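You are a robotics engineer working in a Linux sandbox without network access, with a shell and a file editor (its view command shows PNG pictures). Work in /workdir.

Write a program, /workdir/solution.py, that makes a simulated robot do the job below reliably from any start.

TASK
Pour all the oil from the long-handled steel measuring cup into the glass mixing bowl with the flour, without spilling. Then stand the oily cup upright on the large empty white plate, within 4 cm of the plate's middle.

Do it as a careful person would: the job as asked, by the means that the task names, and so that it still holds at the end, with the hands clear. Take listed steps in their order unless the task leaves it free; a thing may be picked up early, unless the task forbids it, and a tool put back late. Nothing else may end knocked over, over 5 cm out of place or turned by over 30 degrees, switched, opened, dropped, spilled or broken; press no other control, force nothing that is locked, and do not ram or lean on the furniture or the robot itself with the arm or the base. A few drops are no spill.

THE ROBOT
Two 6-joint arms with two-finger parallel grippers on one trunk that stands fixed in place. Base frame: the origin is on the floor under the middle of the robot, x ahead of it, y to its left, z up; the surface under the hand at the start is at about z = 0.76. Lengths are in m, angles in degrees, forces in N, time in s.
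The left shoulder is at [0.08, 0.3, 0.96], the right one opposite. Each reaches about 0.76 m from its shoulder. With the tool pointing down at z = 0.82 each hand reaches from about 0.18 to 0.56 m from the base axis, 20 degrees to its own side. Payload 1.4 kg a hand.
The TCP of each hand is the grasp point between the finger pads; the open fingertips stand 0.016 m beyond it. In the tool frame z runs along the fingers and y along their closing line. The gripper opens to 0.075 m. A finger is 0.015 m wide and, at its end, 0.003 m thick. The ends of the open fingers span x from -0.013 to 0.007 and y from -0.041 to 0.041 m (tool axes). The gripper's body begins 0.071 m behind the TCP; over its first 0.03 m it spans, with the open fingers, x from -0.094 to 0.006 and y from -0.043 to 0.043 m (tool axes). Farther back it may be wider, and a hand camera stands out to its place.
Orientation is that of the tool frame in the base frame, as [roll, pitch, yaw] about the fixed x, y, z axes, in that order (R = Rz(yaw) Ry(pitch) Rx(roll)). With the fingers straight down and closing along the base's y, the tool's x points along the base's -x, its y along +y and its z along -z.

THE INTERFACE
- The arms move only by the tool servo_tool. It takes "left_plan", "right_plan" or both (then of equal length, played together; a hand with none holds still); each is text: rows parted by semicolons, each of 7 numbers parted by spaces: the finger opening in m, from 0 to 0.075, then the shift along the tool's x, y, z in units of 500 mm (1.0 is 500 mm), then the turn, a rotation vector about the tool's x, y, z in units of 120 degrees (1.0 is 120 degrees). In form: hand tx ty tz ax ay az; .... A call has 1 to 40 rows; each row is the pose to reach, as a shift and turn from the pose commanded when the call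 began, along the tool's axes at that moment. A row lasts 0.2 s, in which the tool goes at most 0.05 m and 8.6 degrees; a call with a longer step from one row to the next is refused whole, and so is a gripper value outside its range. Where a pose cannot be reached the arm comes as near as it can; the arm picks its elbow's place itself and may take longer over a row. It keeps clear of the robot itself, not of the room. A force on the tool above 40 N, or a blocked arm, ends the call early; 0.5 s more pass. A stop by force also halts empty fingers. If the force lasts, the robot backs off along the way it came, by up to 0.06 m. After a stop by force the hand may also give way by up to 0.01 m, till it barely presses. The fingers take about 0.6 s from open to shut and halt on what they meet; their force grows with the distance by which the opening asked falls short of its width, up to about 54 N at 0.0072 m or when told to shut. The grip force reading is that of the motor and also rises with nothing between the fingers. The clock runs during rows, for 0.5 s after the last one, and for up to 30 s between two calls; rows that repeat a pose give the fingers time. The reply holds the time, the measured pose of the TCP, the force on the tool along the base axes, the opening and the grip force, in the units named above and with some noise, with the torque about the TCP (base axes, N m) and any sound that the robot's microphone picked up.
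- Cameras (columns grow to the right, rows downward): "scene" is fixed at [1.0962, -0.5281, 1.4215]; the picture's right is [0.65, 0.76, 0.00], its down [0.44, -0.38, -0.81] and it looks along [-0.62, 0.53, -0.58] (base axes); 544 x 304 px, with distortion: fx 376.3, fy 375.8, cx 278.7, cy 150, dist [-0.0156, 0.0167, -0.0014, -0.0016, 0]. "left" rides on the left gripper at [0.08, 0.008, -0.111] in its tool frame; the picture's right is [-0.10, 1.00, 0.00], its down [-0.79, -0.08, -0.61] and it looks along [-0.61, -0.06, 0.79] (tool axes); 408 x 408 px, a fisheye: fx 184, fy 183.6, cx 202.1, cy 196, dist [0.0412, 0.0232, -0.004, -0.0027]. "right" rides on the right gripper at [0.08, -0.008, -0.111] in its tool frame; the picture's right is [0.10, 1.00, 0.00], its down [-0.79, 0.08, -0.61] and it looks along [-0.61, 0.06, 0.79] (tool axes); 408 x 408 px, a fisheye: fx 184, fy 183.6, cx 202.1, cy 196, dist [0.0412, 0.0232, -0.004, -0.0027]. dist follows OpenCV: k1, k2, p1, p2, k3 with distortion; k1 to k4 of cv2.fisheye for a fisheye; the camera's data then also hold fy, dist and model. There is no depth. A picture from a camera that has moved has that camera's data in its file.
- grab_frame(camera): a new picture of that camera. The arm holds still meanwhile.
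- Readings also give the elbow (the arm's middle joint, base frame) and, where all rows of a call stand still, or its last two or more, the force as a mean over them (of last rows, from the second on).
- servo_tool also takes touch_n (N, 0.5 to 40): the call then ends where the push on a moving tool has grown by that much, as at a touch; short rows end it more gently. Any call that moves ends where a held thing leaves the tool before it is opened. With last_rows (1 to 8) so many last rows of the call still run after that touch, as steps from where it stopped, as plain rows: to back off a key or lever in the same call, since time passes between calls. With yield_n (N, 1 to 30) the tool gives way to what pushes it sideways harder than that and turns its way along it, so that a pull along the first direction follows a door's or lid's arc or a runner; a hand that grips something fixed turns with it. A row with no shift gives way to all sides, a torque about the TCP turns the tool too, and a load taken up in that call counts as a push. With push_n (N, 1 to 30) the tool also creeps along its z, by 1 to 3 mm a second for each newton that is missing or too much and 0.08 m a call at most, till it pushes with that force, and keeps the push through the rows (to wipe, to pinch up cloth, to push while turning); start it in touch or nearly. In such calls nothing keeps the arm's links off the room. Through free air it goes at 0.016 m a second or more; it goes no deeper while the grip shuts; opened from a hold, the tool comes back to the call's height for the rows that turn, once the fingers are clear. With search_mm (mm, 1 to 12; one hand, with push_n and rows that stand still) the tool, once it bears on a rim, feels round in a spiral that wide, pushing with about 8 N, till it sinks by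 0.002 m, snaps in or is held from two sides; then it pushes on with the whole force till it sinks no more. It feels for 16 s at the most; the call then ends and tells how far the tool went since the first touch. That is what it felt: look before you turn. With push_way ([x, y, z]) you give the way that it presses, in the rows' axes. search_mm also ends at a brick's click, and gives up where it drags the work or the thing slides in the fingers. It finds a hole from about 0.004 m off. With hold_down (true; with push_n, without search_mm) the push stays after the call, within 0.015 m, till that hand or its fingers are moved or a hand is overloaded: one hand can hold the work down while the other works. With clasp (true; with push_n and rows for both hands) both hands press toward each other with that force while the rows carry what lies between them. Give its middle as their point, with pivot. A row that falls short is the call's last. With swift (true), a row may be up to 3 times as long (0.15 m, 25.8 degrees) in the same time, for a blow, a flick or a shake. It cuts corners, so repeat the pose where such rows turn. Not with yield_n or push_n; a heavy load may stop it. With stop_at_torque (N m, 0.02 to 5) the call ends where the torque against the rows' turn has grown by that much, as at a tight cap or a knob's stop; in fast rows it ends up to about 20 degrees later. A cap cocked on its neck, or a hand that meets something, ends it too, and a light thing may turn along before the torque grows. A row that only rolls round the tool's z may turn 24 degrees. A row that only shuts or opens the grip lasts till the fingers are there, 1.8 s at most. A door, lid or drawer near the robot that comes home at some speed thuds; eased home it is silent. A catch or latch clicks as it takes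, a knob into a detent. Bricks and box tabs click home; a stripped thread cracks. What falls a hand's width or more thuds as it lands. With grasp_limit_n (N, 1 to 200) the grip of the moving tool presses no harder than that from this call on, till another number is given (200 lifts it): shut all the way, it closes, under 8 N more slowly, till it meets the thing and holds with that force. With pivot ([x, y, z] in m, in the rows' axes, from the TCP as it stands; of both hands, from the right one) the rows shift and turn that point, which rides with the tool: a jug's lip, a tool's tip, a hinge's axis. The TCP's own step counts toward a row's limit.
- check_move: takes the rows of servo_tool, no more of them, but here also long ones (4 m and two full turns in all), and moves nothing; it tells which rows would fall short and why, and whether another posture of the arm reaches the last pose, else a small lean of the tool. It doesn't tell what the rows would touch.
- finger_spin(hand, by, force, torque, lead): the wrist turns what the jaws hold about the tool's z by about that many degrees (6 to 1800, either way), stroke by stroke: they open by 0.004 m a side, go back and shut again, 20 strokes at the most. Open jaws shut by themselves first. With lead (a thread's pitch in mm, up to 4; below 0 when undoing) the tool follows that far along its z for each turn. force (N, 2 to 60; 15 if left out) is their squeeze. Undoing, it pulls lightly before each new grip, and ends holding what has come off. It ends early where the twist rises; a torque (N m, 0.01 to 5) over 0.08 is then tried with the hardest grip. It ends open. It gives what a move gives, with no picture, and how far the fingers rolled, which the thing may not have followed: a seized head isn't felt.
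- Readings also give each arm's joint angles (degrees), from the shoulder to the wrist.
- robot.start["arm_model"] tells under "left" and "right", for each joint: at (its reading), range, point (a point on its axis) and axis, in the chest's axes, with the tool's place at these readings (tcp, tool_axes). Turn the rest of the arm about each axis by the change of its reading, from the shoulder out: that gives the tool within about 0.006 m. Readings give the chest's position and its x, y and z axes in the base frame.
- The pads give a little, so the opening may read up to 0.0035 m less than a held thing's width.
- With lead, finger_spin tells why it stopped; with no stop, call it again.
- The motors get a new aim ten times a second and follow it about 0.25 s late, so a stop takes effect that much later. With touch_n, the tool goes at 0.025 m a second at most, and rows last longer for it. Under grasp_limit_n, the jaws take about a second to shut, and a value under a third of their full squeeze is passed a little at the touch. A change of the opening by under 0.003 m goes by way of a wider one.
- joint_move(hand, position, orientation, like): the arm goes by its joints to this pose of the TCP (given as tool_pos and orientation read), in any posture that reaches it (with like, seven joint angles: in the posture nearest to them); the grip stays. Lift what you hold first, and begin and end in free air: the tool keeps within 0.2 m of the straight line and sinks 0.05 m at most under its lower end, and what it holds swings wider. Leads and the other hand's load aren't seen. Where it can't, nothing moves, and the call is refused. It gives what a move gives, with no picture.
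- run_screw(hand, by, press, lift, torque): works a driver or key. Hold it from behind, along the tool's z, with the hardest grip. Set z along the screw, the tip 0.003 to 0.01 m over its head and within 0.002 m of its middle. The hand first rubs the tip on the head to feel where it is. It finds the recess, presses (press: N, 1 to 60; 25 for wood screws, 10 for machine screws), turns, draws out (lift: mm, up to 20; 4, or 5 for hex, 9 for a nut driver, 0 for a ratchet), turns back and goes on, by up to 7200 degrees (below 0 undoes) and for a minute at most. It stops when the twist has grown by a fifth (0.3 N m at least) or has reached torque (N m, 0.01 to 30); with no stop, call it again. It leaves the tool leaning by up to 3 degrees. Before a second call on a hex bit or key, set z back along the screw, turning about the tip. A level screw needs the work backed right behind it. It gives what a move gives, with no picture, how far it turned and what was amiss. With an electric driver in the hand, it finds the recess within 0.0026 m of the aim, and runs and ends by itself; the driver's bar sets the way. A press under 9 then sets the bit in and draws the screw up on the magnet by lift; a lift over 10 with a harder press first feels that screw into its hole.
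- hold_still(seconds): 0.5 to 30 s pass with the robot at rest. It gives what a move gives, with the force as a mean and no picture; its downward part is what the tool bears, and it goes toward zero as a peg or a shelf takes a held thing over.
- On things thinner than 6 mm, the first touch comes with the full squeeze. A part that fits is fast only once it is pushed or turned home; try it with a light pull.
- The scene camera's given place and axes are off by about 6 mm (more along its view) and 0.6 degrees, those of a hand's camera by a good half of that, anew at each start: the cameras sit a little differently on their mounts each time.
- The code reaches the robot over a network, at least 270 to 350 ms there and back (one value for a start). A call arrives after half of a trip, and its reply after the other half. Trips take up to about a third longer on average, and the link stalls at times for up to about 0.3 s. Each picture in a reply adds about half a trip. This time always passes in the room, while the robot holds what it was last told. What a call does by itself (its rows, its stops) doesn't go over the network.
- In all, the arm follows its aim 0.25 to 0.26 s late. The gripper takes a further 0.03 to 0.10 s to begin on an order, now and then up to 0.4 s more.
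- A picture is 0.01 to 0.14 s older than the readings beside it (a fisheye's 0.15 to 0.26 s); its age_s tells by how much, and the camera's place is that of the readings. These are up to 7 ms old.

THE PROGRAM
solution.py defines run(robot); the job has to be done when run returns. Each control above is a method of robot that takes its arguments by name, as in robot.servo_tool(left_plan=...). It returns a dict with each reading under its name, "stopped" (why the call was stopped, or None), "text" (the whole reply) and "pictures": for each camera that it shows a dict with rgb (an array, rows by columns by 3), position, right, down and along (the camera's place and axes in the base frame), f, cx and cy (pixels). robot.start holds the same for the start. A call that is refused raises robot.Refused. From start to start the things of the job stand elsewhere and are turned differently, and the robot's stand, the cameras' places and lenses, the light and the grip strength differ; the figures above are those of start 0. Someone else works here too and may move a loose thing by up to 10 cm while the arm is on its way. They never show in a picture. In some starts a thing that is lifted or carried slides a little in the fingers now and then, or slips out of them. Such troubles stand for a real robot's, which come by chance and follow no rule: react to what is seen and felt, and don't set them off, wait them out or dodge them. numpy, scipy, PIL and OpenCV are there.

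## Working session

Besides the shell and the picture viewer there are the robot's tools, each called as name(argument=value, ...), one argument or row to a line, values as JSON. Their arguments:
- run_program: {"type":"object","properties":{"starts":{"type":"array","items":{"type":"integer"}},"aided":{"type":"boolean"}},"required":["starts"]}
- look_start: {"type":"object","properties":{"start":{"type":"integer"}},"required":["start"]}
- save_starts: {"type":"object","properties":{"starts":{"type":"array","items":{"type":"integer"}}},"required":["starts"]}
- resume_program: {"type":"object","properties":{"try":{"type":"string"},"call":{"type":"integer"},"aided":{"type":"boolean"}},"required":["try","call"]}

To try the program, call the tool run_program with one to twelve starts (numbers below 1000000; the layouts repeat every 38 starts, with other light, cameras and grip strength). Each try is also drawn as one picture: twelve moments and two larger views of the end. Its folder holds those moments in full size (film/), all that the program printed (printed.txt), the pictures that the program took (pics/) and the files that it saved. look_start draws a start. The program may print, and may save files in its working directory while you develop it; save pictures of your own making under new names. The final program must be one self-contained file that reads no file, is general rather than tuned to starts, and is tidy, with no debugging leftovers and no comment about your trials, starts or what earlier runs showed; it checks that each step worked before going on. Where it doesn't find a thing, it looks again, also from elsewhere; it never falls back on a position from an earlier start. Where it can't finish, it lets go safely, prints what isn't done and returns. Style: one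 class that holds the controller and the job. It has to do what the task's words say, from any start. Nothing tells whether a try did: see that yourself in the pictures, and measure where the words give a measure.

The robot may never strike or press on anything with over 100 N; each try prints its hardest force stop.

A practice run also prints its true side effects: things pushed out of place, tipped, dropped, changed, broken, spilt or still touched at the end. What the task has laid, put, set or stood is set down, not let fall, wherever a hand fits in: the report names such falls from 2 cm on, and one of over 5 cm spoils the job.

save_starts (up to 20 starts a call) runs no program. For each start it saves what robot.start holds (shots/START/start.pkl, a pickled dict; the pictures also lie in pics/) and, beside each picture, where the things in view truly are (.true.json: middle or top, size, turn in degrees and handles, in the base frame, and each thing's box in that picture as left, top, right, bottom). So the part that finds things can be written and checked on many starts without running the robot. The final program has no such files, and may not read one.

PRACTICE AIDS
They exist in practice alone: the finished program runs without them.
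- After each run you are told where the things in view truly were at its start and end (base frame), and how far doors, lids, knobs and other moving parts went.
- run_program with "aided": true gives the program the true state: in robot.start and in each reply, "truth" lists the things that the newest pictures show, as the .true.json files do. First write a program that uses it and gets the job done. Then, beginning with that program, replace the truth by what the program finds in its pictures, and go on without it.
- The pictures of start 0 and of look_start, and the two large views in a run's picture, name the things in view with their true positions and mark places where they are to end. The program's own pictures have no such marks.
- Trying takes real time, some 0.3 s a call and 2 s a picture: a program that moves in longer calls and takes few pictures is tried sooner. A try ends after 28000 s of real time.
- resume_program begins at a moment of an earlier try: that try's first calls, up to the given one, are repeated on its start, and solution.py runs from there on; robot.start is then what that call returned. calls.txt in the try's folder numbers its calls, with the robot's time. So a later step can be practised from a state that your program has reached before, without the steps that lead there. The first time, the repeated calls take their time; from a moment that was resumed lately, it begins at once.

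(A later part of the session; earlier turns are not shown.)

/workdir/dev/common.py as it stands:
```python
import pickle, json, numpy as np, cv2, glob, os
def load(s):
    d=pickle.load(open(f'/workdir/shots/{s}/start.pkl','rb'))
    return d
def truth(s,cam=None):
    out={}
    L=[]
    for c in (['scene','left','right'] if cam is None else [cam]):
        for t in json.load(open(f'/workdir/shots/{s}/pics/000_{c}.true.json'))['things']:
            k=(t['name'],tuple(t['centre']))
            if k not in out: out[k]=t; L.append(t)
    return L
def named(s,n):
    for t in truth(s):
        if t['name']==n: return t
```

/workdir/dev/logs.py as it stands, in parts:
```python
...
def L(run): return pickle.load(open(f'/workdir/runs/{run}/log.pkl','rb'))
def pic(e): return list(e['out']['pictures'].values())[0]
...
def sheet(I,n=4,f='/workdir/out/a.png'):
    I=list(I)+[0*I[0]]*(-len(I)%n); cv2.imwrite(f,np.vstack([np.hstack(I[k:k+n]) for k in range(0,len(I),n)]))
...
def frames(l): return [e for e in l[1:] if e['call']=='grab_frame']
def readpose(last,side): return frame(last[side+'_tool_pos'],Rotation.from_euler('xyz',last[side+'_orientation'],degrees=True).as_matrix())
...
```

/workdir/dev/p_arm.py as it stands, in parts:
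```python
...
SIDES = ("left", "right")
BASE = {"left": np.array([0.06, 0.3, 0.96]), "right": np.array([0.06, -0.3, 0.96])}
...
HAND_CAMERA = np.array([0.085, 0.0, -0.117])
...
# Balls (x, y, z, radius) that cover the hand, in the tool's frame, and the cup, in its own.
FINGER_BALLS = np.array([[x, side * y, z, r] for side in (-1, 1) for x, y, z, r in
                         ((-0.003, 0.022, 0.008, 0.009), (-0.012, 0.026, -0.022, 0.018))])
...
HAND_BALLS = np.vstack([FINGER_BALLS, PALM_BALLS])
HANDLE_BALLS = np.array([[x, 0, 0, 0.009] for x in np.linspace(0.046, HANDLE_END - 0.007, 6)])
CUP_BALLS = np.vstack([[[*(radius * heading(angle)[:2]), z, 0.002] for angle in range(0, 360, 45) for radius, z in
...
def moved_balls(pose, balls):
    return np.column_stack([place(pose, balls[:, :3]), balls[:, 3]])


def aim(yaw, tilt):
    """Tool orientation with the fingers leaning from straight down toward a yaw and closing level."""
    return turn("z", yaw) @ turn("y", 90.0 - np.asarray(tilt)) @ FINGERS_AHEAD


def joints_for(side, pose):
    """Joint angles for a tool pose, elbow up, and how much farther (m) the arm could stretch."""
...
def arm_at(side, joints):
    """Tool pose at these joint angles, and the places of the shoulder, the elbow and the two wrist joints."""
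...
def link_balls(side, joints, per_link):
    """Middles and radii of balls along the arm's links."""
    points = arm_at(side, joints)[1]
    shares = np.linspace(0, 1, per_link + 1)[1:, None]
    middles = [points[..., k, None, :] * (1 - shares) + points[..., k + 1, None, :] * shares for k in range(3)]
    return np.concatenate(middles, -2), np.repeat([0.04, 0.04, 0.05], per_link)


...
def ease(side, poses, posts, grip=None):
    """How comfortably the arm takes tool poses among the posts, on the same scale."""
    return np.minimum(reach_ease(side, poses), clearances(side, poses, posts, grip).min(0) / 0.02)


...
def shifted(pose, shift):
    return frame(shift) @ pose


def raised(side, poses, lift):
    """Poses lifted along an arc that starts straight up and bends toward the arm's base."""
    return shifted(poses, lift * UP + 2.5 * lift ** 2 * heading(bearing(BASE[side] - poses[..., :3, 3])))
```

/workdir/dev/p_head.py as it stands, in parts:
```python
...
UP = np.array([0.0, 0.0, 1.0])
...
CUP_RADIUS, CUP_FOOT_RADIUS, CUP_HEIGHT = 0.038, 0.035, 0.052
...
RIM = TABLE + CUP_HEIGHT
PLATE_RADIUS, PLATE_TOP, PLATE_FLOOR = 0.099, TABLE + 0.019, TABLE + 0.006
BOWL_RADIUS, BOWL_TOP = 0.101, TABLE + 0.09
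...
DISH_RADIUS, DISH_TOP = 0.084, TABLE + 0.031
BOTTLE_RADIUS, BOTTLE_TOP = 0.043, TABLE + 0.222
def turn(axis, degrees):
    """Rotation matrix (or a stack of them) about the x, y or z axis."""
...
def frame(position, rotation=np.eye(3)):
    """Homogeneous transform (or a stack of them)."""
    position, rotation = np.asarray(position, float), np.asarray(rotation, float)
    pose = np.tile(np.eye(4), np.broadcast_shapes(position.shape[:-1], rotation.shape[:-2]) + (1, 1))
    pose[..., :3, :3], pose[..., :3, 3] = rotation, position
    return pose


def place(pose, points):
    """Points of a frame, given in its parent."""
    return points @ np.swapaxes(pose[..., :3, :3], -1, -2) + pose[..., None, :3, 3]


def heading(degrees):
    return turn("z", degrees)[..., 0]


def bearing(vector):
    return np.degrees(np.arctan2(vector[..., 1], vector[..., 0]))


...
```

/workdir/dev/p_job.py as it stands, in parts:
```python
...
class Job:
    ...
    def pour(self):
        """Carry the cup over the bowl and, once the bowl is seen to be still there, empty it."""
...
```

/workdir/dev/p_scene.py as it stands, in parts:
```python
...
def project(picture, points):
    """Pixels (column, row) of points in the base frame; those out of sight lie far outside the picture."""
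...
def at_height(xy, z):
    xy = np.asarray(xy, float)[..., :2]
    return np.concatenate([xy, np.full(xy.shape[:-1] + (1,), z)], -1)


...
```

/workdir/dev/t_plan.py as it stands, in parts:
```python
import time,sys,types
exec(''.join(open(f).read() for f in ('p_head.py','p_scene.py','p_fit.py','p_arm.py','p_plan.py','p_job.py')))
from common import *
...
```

run_program(
  starts=[16],
  aided=true,
)

```text
start 16: the program ran to its end; ended at 71 s after 24 calls; force stops 0; side effects: none; picture: runs/015_start16/film.png
truly, at the start (base frame, m): measuring cup middle [0.606, 0.03, 0.786], turned 135.0 degrees; glass mixing bowl middle [0.596, -0.218, 0.805], turned 135.0 degrees; side plate middle [0.72, 0.197, 0.77], turned -64.0 degrees; oil bottle middle [0.431, -0.222, 0.868], turned 135.0 degrees; bottle cap middle [0.431, -0.222, 0.97], turned 135.0 degrees; striped place mat middle [0.556, -0.456, 0.761], turned 135.0 degrees; plate middle [0.476, -0.065, 0.776], turned 135.0 degrees; striped place mat middle [0.294, -0.17, 0.761], turned -137.0 degrees; egg middle [0.719, -0.16, 0.783], turned 139.0 degrees; measuring spoon middle [0.778, -0.207, 0.771], turned -4.0 degrees; food cover middle [0.599, -0.577, 0.84], turned 128.0 degrees; fried meat patty middle [0.681, -0.525, 0.773], turned -120.0 degrees; saucer middle [0.681, -0.524, 0.775], turned 135.0 degrees; striped place mat middle [0.826, -0.254, 0.761], turned 135.0 degrees; whisk middle [0.826, -0.252, 0.779], turned -146.0 degrees; striped place mat middle [0.338, -0.643, 0.761], turned 135.0 degrees
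truly, at the end (base frame, m): measuring cup middle [0.606, 0.03, 0.786], turned 135.0 degrees; glass mixing bowl middle [0.596, -0.218, 0.805], turned 135.0 degrees; side plate middle [0.72, 0.197, 0.77], turned -64.0 degrees; bottle cap middle [0.431, -0.222, 0.97], turned 135.0 degrees; plate middle [0.476, -0.065, 0.776], turned 135.0 degrees; oil bottle middle [0.431, -0.222, 0.868], turned 135.0 degrees; striped place mat middle [0.338, -0.643, 0.761], turned 135.0 degrees; striped place mat middle [0.556, -0.456, 0.761], turned 135.0 degrees; food cover middle [0.599, -0.577, 0.84], turned 128.0 degrees; striped place mat middle [0.294, -0.17, 0.761], turned -137.0 degrees; egg middle [0.719, -0.16, 0.783], turned 139.0 degrees
The cup stands on the plate; oil may be left in it.
```

```bash
cd /workdir/dev && cat > t_hand.py <<'E'
from logs import *
l=L('015_start16'); I=[]
for e in frames(l)[1:]:
    p=pic(e); T=readpose(e['last'],'left'); j=joints_for('left',T)[0]; pts=arm_at('left',j)[1]
    c=project(p,place(T,np.array([[-.02,0,-.11]])))[0]; r=130 if p['model']=='fisheye' else 65; S=500; k=S/(2*r)
    M=np.array([[k,0,-k*(c[0]-r)],[0,k,-k*(c[1]-r)]]); im=cv2.warpAffine(np.ascontiguousarray((255*(p['rgb'][...,::-1]/255.)**.6).astype(np.uint8)),M,(S,S),flags=cv2.INTER_CUBIC)
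    m,rr=link_balls('left',j,2); B=np.vstack([moved_balls(T,HAND_BALLS),np.column_stack([m,rr])[3:]])
    for b in B:
        d=b[:3]-p['position']; d/=np.linalg.norm(d); u=np.cross(d,UP); u/=np.linalg.norm(u); v=np.cross(d,u); a=np.radians(np.arange(0,360,15))[:,None]
        for q in project(p,b[:3]+b[3]*(np.cos(a)*u+np.sin(a)*v)): cv2.circle(im,tuple(int(x) for x in M@[*q,1]),1,(0,0,255),-1)
    I.append(np.ascontiguousarray(im[::-1,::-1]) if p['model']=='fisheye' else im)
sheet(I,3)
E
python3 t_hand.py
```

```text
(no output)
```

View /workdir/out/a.png

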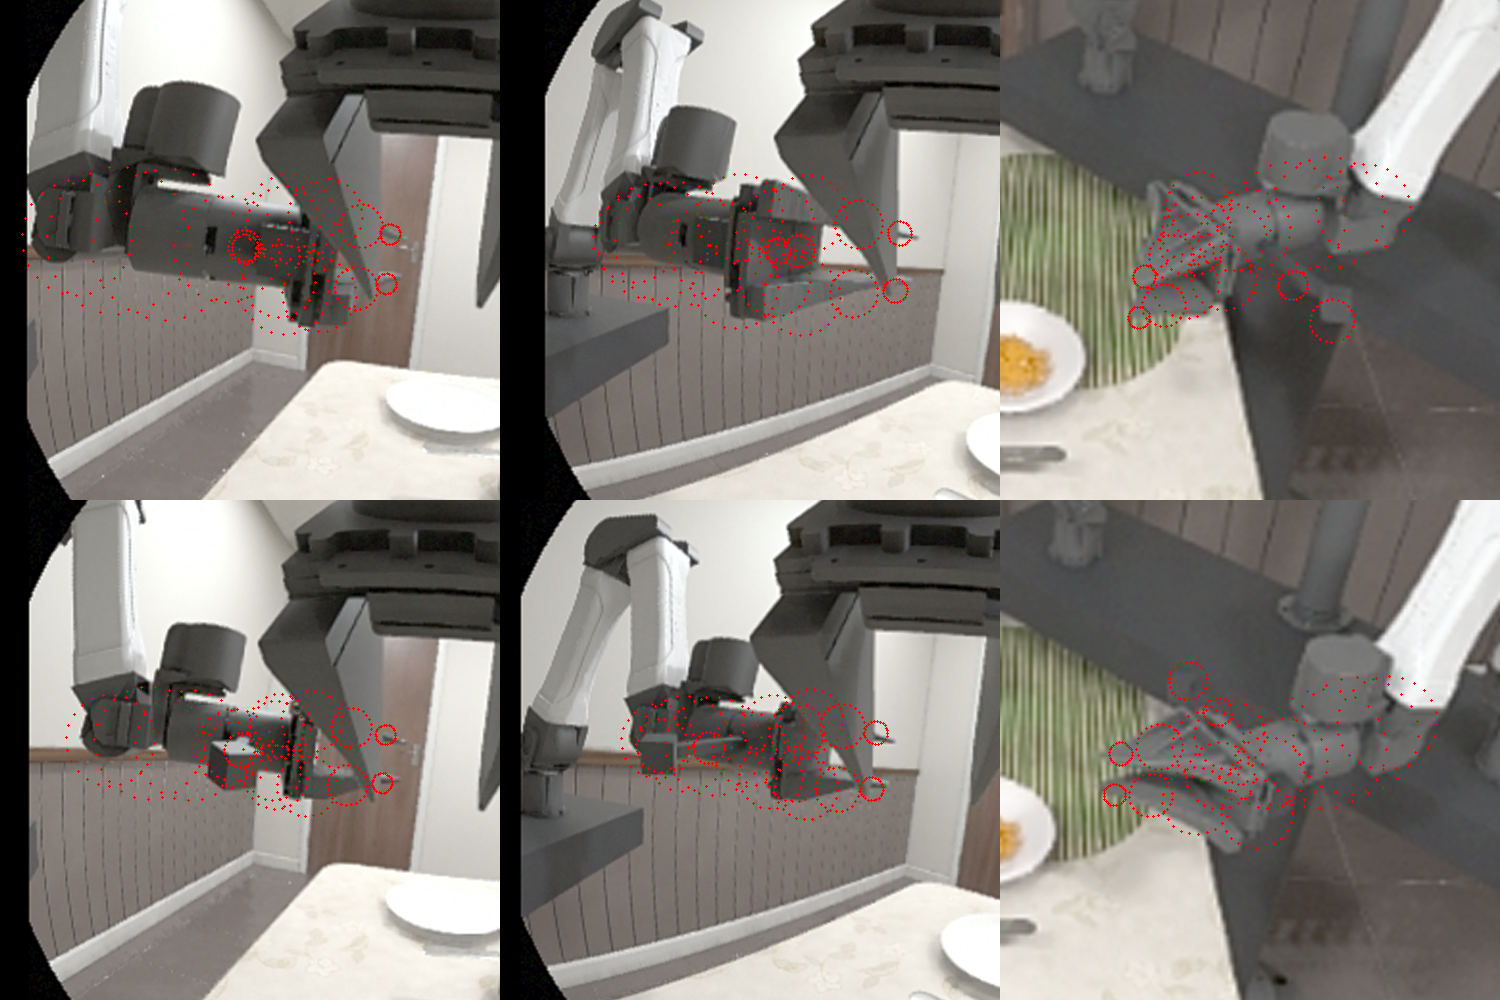

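```bash
cd /workdir/dev && python3 - <<'E'
s=open('p_arm.py').read()
a=s.index('FINGER_BALLS = '); b=s.index('HANDLE_BALLS = ')
s=s[:a]+'''HAND_BALLS = np.array([[x, side * y, z, r] for side in (-1, 1) for xs, y, z, r in
                       (((-0.003,), 0.012, 0.008, 0.009), ((-0.006, -0.026), 0.017, -0.022, 0.013),
                        ((-0.016, -0.044, -0.072), 0.026, -0.058, 0.016), ((-0.01, -0.044, -0.078), 0.026, -0.086, 0.018))
                       for x in xs] + [[-0.044, 0, -0.125, 0.034], [0.035, 0, -0.115, 0.012], [*HAND_CAMERA, 0.017]])
'''+s[b:]
s=s.replace("return np.concatenate(middles, -2), np.repeat([0.04, 0.04, 0.05], per_link)","return np.concatenate(middles, -2), 0.04")
s=s.replace('"""Middles and radii of balls along the arm\'s links."""','"""Middles and radius of balls along the arm\'s links."""')
open('p_arm.py','w').write(s)
E
cat > p_plan.py <<'E'
# ---------------------------------------------------------------- ways to hold, pour and set down

# A grip is the tool's pose in the frame of the cup that it holds.
DIP = 12.0
RIM_PINCHES = ((34, 0), (42, 0), (50, 0), (56, 0), (61, 0), (58, 0.008), (62, 0.008))     # tilt, how far short
POUR_HEIGHT, POUR_ROLL = BOWL_TOP + 0.085, 108.0
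SIGHT_LIFTS, CARRY_LIFT = (0.16, 0.125, 0.09), 0.045
PAST_MIDDLE = 0.021


def handle_grip(hand, aside):
    """The handle lies flat between the pads, with the hand's camera to the left (hand 1) or to the right (-1).

    The level tool comes from the handle's end, or from so many degrees aside.
    """
    return frame([0.08, 0.0, -0.001], aim(180.0 - hand * aside, 90.0) @ turn("z", 90.0 * hand))


HANDLE_GRIPS = np.array([handle_grip(hand, aside) for hand in (-1, 1) for aside in (0, 20, 40, 65, 90, 115)])


def rim_grip(yaw, hand, tilt, short):
    """The fingers pinch the wall, to the tool's left (hand 1) or right (-1) of the cup's middle.

    A pinch that stops short, with the fingertips, reaches a cup that stands farther off.
    """
    beside = (CUP_RADIUS - 0.003) * heading(yaw + 90.0 * hand)
    return frame(beside + (0.001 - short) * heading(yaw) - (0.009 - 0.4 * short) * UP, aim(yaw, tilt))


def roll_of(tool):
    """1 or -1 where the fingers close upright, as on the handle; 0 where they close level."""
    return np.round(tool[..., 2, 1])


def seated(grip):
    """The open hand's pose at the standing cup: at the handle it dips, so that its body clears the table."""
    return grip @ frame(np.zeros(3), turn("x", DIP * roll_of(grip)))


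def backed_off(tool):
    """The pose from which the hand slides onto the handle, and to which it withdraws before it rises."""
    return shifted(tool, -0.075 * np.abs(roll_of(tool))[..., None] * heading(bearing(tool[..., :3, 2])))


def standing(xy, yaw, rim=RIM):
    """Pose of the upright cup."""
    return frame(at_height(xy, rim), turn("z", yaw))


def levelled(cup):
    """The pose into which a leaning cup settles when it is let go on the lowest point of its foot."""
    foot = cup[:3, 3] - CUP_HEIGHT * cup[:3, 2]
    return standing(foot, bearing(cup[:3, 0]), foot[2] - CUP_FOOT_RADIUS * np.hypot(*cup[:2, 2]) + CUP_HEIGHT)


def touching(cup, grip):
    """The tool's pose at which the held cup comes to touch the place where it is to stand."""
    tool = cup @ seated(grip)
    return shifted(tool, cup[:3, 3] - levelled(tool @ np.linalg.inv(grip))[:3, 3])


def among(spots, discs):
    """Which spots lie within the convex hull of discs (x, y, radius)."""
    ways = heading(np.arange(0, 360, 15))[:, :2].T
    return np.all(spots @ ways <= (discs[:, :2] @ ways + discs[:, 2:]).max(0), -1)


def pick_ease(side, cups, grips, posts, lift=SIGHT_LIFTS[0]):
    """Ease of coming to standing cups in these grips, or of leaving them, by way of a pose so far above."""
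    tool = cups @ seated(grips)
    return np.min([ease(side, pose, posts) for pose in (tool, backed_off(tool), raised(side, tool, lift))], 0)


def pouring(bowl, grip, ways, shares):
    """Tool poses along a pour, which rolls the hand, camera downward, with the cup's lip over the bowl.

    A way is (bearing of the hand from the cup, its swing while it rolls, offset along, offset across).
    """
    yaw, swing, along, across = np.moveaxis(np.asarray(ways)[..., None, :], -1, 0)
    offset = along[..., None] * heading(yaw) + (across + 0.012 * roll_of(grip))[..., None] * heading(yaw + 90)
    rotation = turn("z", yaw + swing * (shares - 0.5)) @ turn("x", roll_of(grip) * POUR_ROLL * shares)
    return frame(at_height(bowl, POUR_HEIGHT) + offset, rotation @ turn("z", -bearing(-grip[:3, 2]))) @ grip


def best_pour(side, grip, bowl, posts):
    """(ease, way) of the best way to pour."""
    homeward = bearing(BASE[side][:2] - bowl)
    ways = np.array(list(itertools.product(homeward + np.arange(-40, 41, 10), (-20, 0, 20),
                                           (-0.015, 0.0, 0.015, 0.03), (-0.018, 0.0, 0.018))))
    values = ease(side, pouring(bowl, grip, ways, np.linspace(0, 1, 4)), posts, grip).min(1)
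    best = np.argmax(np.minimum(values, 0.8) - np.sum((ways[:, 1:] / [100, 0.05, 0.05]) ** 2, 1))
    return values[best], ways[best]


def best_stand(side, grip, plate, posts):
    """(ease, cup pose) of the best way to stand the cup on the plate, with cup and handle astride its middle."""
    aside = np.arange(-70, 71, 10)
    yaws = bearing(BASE[side][:2] - plate) + aside - bearing(-grip[:3, 2])
    cups = standing(plate - PAST_MIDDLE * heading(yaws)[:, :2], yaws, PLATE_FLOOR + CUP_HEIGHT)
    values = pick_ease(side, cups, grip, posts, 0.08)
    best = np.argmax(values - np.abs(aside) / 600)
    return values[best], cups[best]


def handle_ease(side, cups, posts, afterwards):
    """For cup poses and each of the handle's grips, the ease of taking it and of what is to follow in that grip."""
    return np.minimum(pick_ease(side, cups[..., None, :, :], HANDLE_GRIPS, posts), afterwards)


def shift_grips(side, cup, posts):
    """(ease, grip) for the ways in which this hand can take the cup just to move it."""
    outward = bearing(cup[:3, 3] - BASE[side]) - bearing(cup[:3, 0])
    options = [(1.0, grip) for grip in HANDLE_GRIPS]
    for aside, hand, (tilt, short) in itertools.product(range(-70, 71, 10), (-1, 1), RIM_PINCHES):
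        grip = rim_grip(outward + aside, hand, tilt, short)
        spans = np.linalg.norm(place(grip, HAND_BALLS[:, :3])[:, None] - HANDLE_BALLS[:, :3], axis=-1)
        if (spans - HAND_BALLS[:, 3:] - HANDLE_BALLS[:, 3]).min() > 0.02:
            options.append((0.25 if short else 1.0, grip))
    values = pick_ease(side, cup, np.array([grip for _, grip in options]), posts)
    return [(min(value, most), grip) for value, (most, grip) in zip(values, options) if value >= 0]


def best_shift(side, grips, targets, worth, posts):
    """(score, grip, target) of the best way to set the cup down at one of the targets, given what each is worth."""
    best = (-np.inf, None, None)
    for taking, grip in grips:
        moving = np.minimum(taking, pick_ease(side, targets, grip, posts, 0.07))
        scores = np.where(moving < 0, -np.inf, worth + np.sqrt(np.clip(moving, 0, 0.5)) + 0.5 * abs(roll_of(grip)))
        if scores.max() > best[0]:
            best = (scores.max(), grip, targets[np.argmax(scores)])
    return best


E
cat > t_flat.py <<'E'
import time,sys
exec(''.join(open(f).read() for f in ('p_head.py','p_scene.py','p_fit.py','p_arm.py','p_plan.py')))
from common import *
np.set_printoptions(precision=2,suppress=True,linewidth=200)
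NAMES=[f"{'R' if h<0 else 'L'}{a}" for h in (-1,1) for a in (0,20,40,65,90,115)]
for s in range(38):
    c=named(s,'measuring cup'); cup=standing(np.array(c['centre'])-.0435*heading(c['yaw']),c['yaw'])
    g=lambda n:np.array(named(s,n)['centre'][:2]) if named(s,n) else np.array([.83,-.05])
    bowl,plate=g('glass mixing bowl'),g('side plate')
    posts=[(*bowl,BOWL_RADIUS,BOWL_TOP),(*plate,PLATE_RADIUS,PLATE_TOP),(*g('plate'),DISH_RADIUS,DISH_TOP),(*g('oil bottle'),BOTTLE_RADIUS,BOTTLE_TOP)]
    po=np.array([[best_pour(h,G,bowl,posts)[0] for G in HANDLE_GRIPS] for h in SIDES]); out=f"{s:2d} y{c['yaw']:4.0f}"
    for DIP in (8,12,16):
        st=np.array([[best_stand(h,G,plate,posts)[0] for G in HANDLE_GRIPS] for h in SIDES]); tk=np.array([pick_ease(h,cup,HANDLE_GRIPS,posts) for h in SIDES])
        v=np.minimum(np.minimum(po,st),tk); k=np.unravel_index(v.argmax(),v.shape); k2=np.unravel_index(tk.argmax(),v.shape)
        out+=f" | {SIDES[k[0]][0]}{NAMES[k[1]]:4s} t{tk[k]:5.2f} p{po[k]:5.2f} s{st[k]:5.2f}"+(f" [{SIDES[k2[0]][0]}{NAMES[k2[1]]} {tk.max():.2f}]" if v.max()<.1 else '')
    print(out)
E
python3 t_flat.py
```

```text
 0 y  16 | lR115 t-1.58 p-0.70 s-0.08 [lR115 -1.58] | lR115 t-1.57 p-0.70 s 0.13 [lR115 -1.57] | lR115 t-1.61 p-0.70 s 0.35 [lR115 -1.61]
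 1 y 179 | lL0   t 0.57 p 0.80 s 0.26 | lL0   t 0.69 p 0.80 s 0.35 | lL0   t 0.82 p 0.80 s 0.44
 2 y 132 | lR0   t 0.57 p 0.80 s 0.26 | lR0   t 0.78 p 0.80 s 0.35 | lR0   t 1.00 p 0.80 s 0.44
 3 y 135 | rR40  t 0.57 p 0.17 s 0.26 | lR0   t 0.30 p 0.80 s 0.35 | lR0   t 1.00 p 0.80 s 0.44
 4 y 135 | lR0   t 0.40 p 0.80 s 0.26 | lR0   t 0.78 p 0.80 s 0.35 | lR0   t 1.00 p 0.80 s 0.44
 5 y  57 | lR90  t-0.38 p 0.06 s-0.08 [lR90 -0.38] | lR90  t-0.17 p 0.06 s 0.13 [lR90 -0.17] | lR90  t 0.05 p 0.06 s 0.35 [lR115 0.05]
 6 y 146 | lL40  t 0.23 p 0.62 s 0.26 | lR0   t 0.42 p 0.79 s 0.35 | lR0   t 1.00 p 0.79 s 0.44
 7 y 135 | lL20  t 0.57 p 0.72 s 0.26 | lL20  t 0.47 p 0.72 s 0.35 | lR20  t 0.56 p 0.86 s 0.44
 8 y 135 | lR0   t 0.57 p 0.80 s 0.26 | lR0   t 0.78 p 0.80 s 0.35 | lR0   t 1.00 p 0.80 s 0.44
 9 y 135 | lL20  t 0.57 p 0.72 s 0.26 | lL20  t 0.47 p 0.72 s 0.35 | lR20  t 0.56 p 0.86 s 0.44
10 y 138 | rR40  t 0.57 p 0.47 s 0.26 | lL20  t 0.43 p 0.71 s 0.35 | lR0   t 0.54 p 0.80 s 0.44
11 y  43 | lR115 t 0.57 p 0.58 s-0.08 [lR115 0.57] | lR115 t 0.78 p 0.58 s 0.13 | lR115 t 1.00 p 0.58 s 0.35
12 y  34 | lR115 t 0.13 p 0.58 s-0.08 [lR115 0.13] | lR115 t 0.27 p 0.58 s 0.13 | lR115 t 0.43 p 0.58 s 0.35
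13 y 121 | lR0   t 0.57 p 0.80 s 0.26 | lR0   t 0.78 p 0.80 s 0.35 | lR0   t 1.00 p 0.80 s 0.44
14 y 135 | lR0   t 0.34 p 0.80 s 0.26 | lR0   t 0.48 p 0.80 s 0.35 | lR0   t 0.63 p 0.80 s 0.44
15 y 130 | lL0   t 0.30 p 0.73 s 0.26 | lR20  t 0.73 p 0.86 s 0.35 | lR40  t 0.99 p 0.80 s 0.44
16 y 135 | lR0   t 0.40 p 0.80 s 0.26 | lR0   t 0.78 p 0.80 s 0.35 | lR0   t 1.00 p 0.80 s 0.44
17 y 135 | lR0   t 0.54 p 0.80 s 0.26 | lR0   t 0.66 p 0.80 s 0.35 | lR0   t 0.79 p 0.80 s 0.44
18 y  44 | lR115 t-0.52 p 0.10 s-0.08 [lR115 -0.52] | lR115 t-0.19 p 0.10 s 0.13 [lR115 -0.19] | lR115 t-0.69 p 0.10 s 0.35 [lR115 -0.69]
19 y 135 | lR0   t 0.57 p 0.80 s 0.26 | lR0   t 0.78 p 0.80 s 0.35 | lR0   t 1.00 p 0.80 s 0.44
20 y 131 | lR0   t 0.51 p 0.80 s 0.26 | lR0   t 0.69 p 0.80 s 0.35 | lR0   t 0.85 p 0.80 s 0.44
21 y 135 | lR0   t 0.57 p 0.80 s 0.26 | lR0   t 0.78 p 0.80 s 0.35 | lR0   t 1.00 p 0.80 s 0.44
22 y 135 | lR0   t 0.54 p 0.80 s 0.26 | lR0   t 0.67 p 0.80 s 0.35 | lR0   t 0.81 p 0.80 s 0.44
23 y  44 | lR115 t-0.38 p 0.58 s-0.08 [lR115 -0.38] | lR115 t-0.17 p 0.58 s 0.13 [lR115 -0.17] | lR115 t 0.05 p 0.58 s 0.35 [lR115 0.05]
24 y 135 | lR0   t 0.40 p 0.80 s 0.26 | lR0   t 0.78 p 0.80 s 0.35 | lR0   t 1.00 p 0.80 s 0.44
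25 y 126 | lL20  t 0.57 p 0.71 s 0.26 | lR20  t 0.63 p 0.80 s 0.35 | lR0   t 0.56 p 0.80 s 0.44
26 y 135 | lR0   t 0.57 p 0.80 s 0.26 | lR0   t 0.78 p 0.80 s 0.35 | lR0   t 1.00 p 0.80 s 0.44
27 y 135 | lL20  t 0.57 p 0.72 s 0.26 | lL20  t 0.47 p 0.72 s 0.35 | lR0   t 0.52 p 0.80 s 0.44
28 y  46 | lR115 t 0.57 p 0.10 s-0.08 [lR115 0.57] | lR115 t 0.78 p 0.10 s 0.13 [lR115 0.78] | lR115 t 0.98 p 0.10 s 0.35 [lR115 0.98]
29 y 132 | lR0   t 0.57 p 0.80 s 0.26 | lR0   t 0.78 p 0.80 s 0.35 | lR0   t 1.00 p 0.80 s 0.44
30 y 132 | lL20  t 0.57 p 0.72 s 0.26 | lR0   t 0.68 p 0.80 s 0.35 | lR0   t 0.90 p 0.80 s 0.44
31 y 135 | lR0   t 0.57 p 0.79 s 0.26 | lR0   t 0.78 p 0.79 s 0.35 | lR0   t 1.00 p 0.79 s 0.44
32 y  37 | lR115 t 0.57 p 0.58 s-0.08 [lR115 0.57] | lR115 t 0.78 p 0.58 s 0.13 | lR115 t 1.00 p 0.58 s 0.35
33 y  33 | lR90  t-0.69 p 0.06 s-0.08 [lR115 -0.38] | lR90  t-0.69 p 0.06 s 0.13 [lR115 -0.17] | lR90  t-0.69 p 0.06 s 0.35 [lR115 0.05]
34 y -33 | lL115 t-2.67 p-0.78 s-0.08 [lL115 -2.67] | rL65  t-2.65 p 0.70 s-1.45 [rL65 -2.65] | rL65  t-2.54 p 0.70 s-1.49 [rL65 -2.54]
35 y  37 | lR115 t-0.38 p 0.58 s-0.08 [lR115 -0.38] | lR115 t-0.17 p 0.58 s 0.13 [lR115 -0.17] | lR115 t 0.05 p 0.58 s 0.35 [lR115 0.05]
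36 y 120 | lL0   t 0.57 p 0.73 s 0.26 | lR40  t 0.62 p 0.80 s 0.35 | lR40  t 1.00 p 0.80 s 0.44
37 y-145 | lL90  t-0.52 p-0.69 s-0.08 [lL115 0.57] | lL90  t-0.43 p-0.69 s 0.13 [lL115 0.09] | lL40  t-0.55 p 0.59 s 0.44 [lL90 -0.29]
```

```bash
cd /workdir; ls dev; wc -l dev/p_*.py; cat dev/build.sh
```

```text
build.sh
cam.py
common.py
kin.py
lib.py
logs.py
mk_sets.py
old
old2
p_arm.py
p_dev.py
p_fit.py
p_head.py
p_job.py
p_plan.py
p_scene.py
summ.py
t_empty.py
t_err.py
t_fit0.py
t_fit1.py
t_fit2.py
t_fit3.py
t_fit4.py
t_flat.py
t_h1.py
t_h2.py
t_h3.py
t_h4.py
t_h5.py
t_h6.py
t_h7.py
t_h8.py
t_h9.py
t_hand.py
t_held.py
t_lag.py
t_lag2.py
t_lag3.py
t_lost.py
t_model.py
t_oil.py
t_plan.py
t_pour.py
t_r.py
t_rim.py
t_scene.py
t_v.py
t_view.py
tr.sh
x_collect.py
x_hand.py
  171 dev/p_arm.py
   67 dev/p_dev.py
  114 dev/p_fit.py
   64 dev/p_head.py
  463 dev/p_job.py
  134 dev/p_plan.py
  177 dev/p_scene.py
 1190 total
#!/bin/bash
# build.sh [dev]  -> /workdir/solution.py
cd /workdir/dev; cat p_head.py p_scene.py p_fit.py p_arm.py p_plan.py p_job.py > ../solution.py
[ "$1" = dev ] && cat p_dev.py >> ../solution.py
python3 -c "import ast;ast.parse(open('/workdir/solution.py').read())"; wc -l ../solution.py
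```

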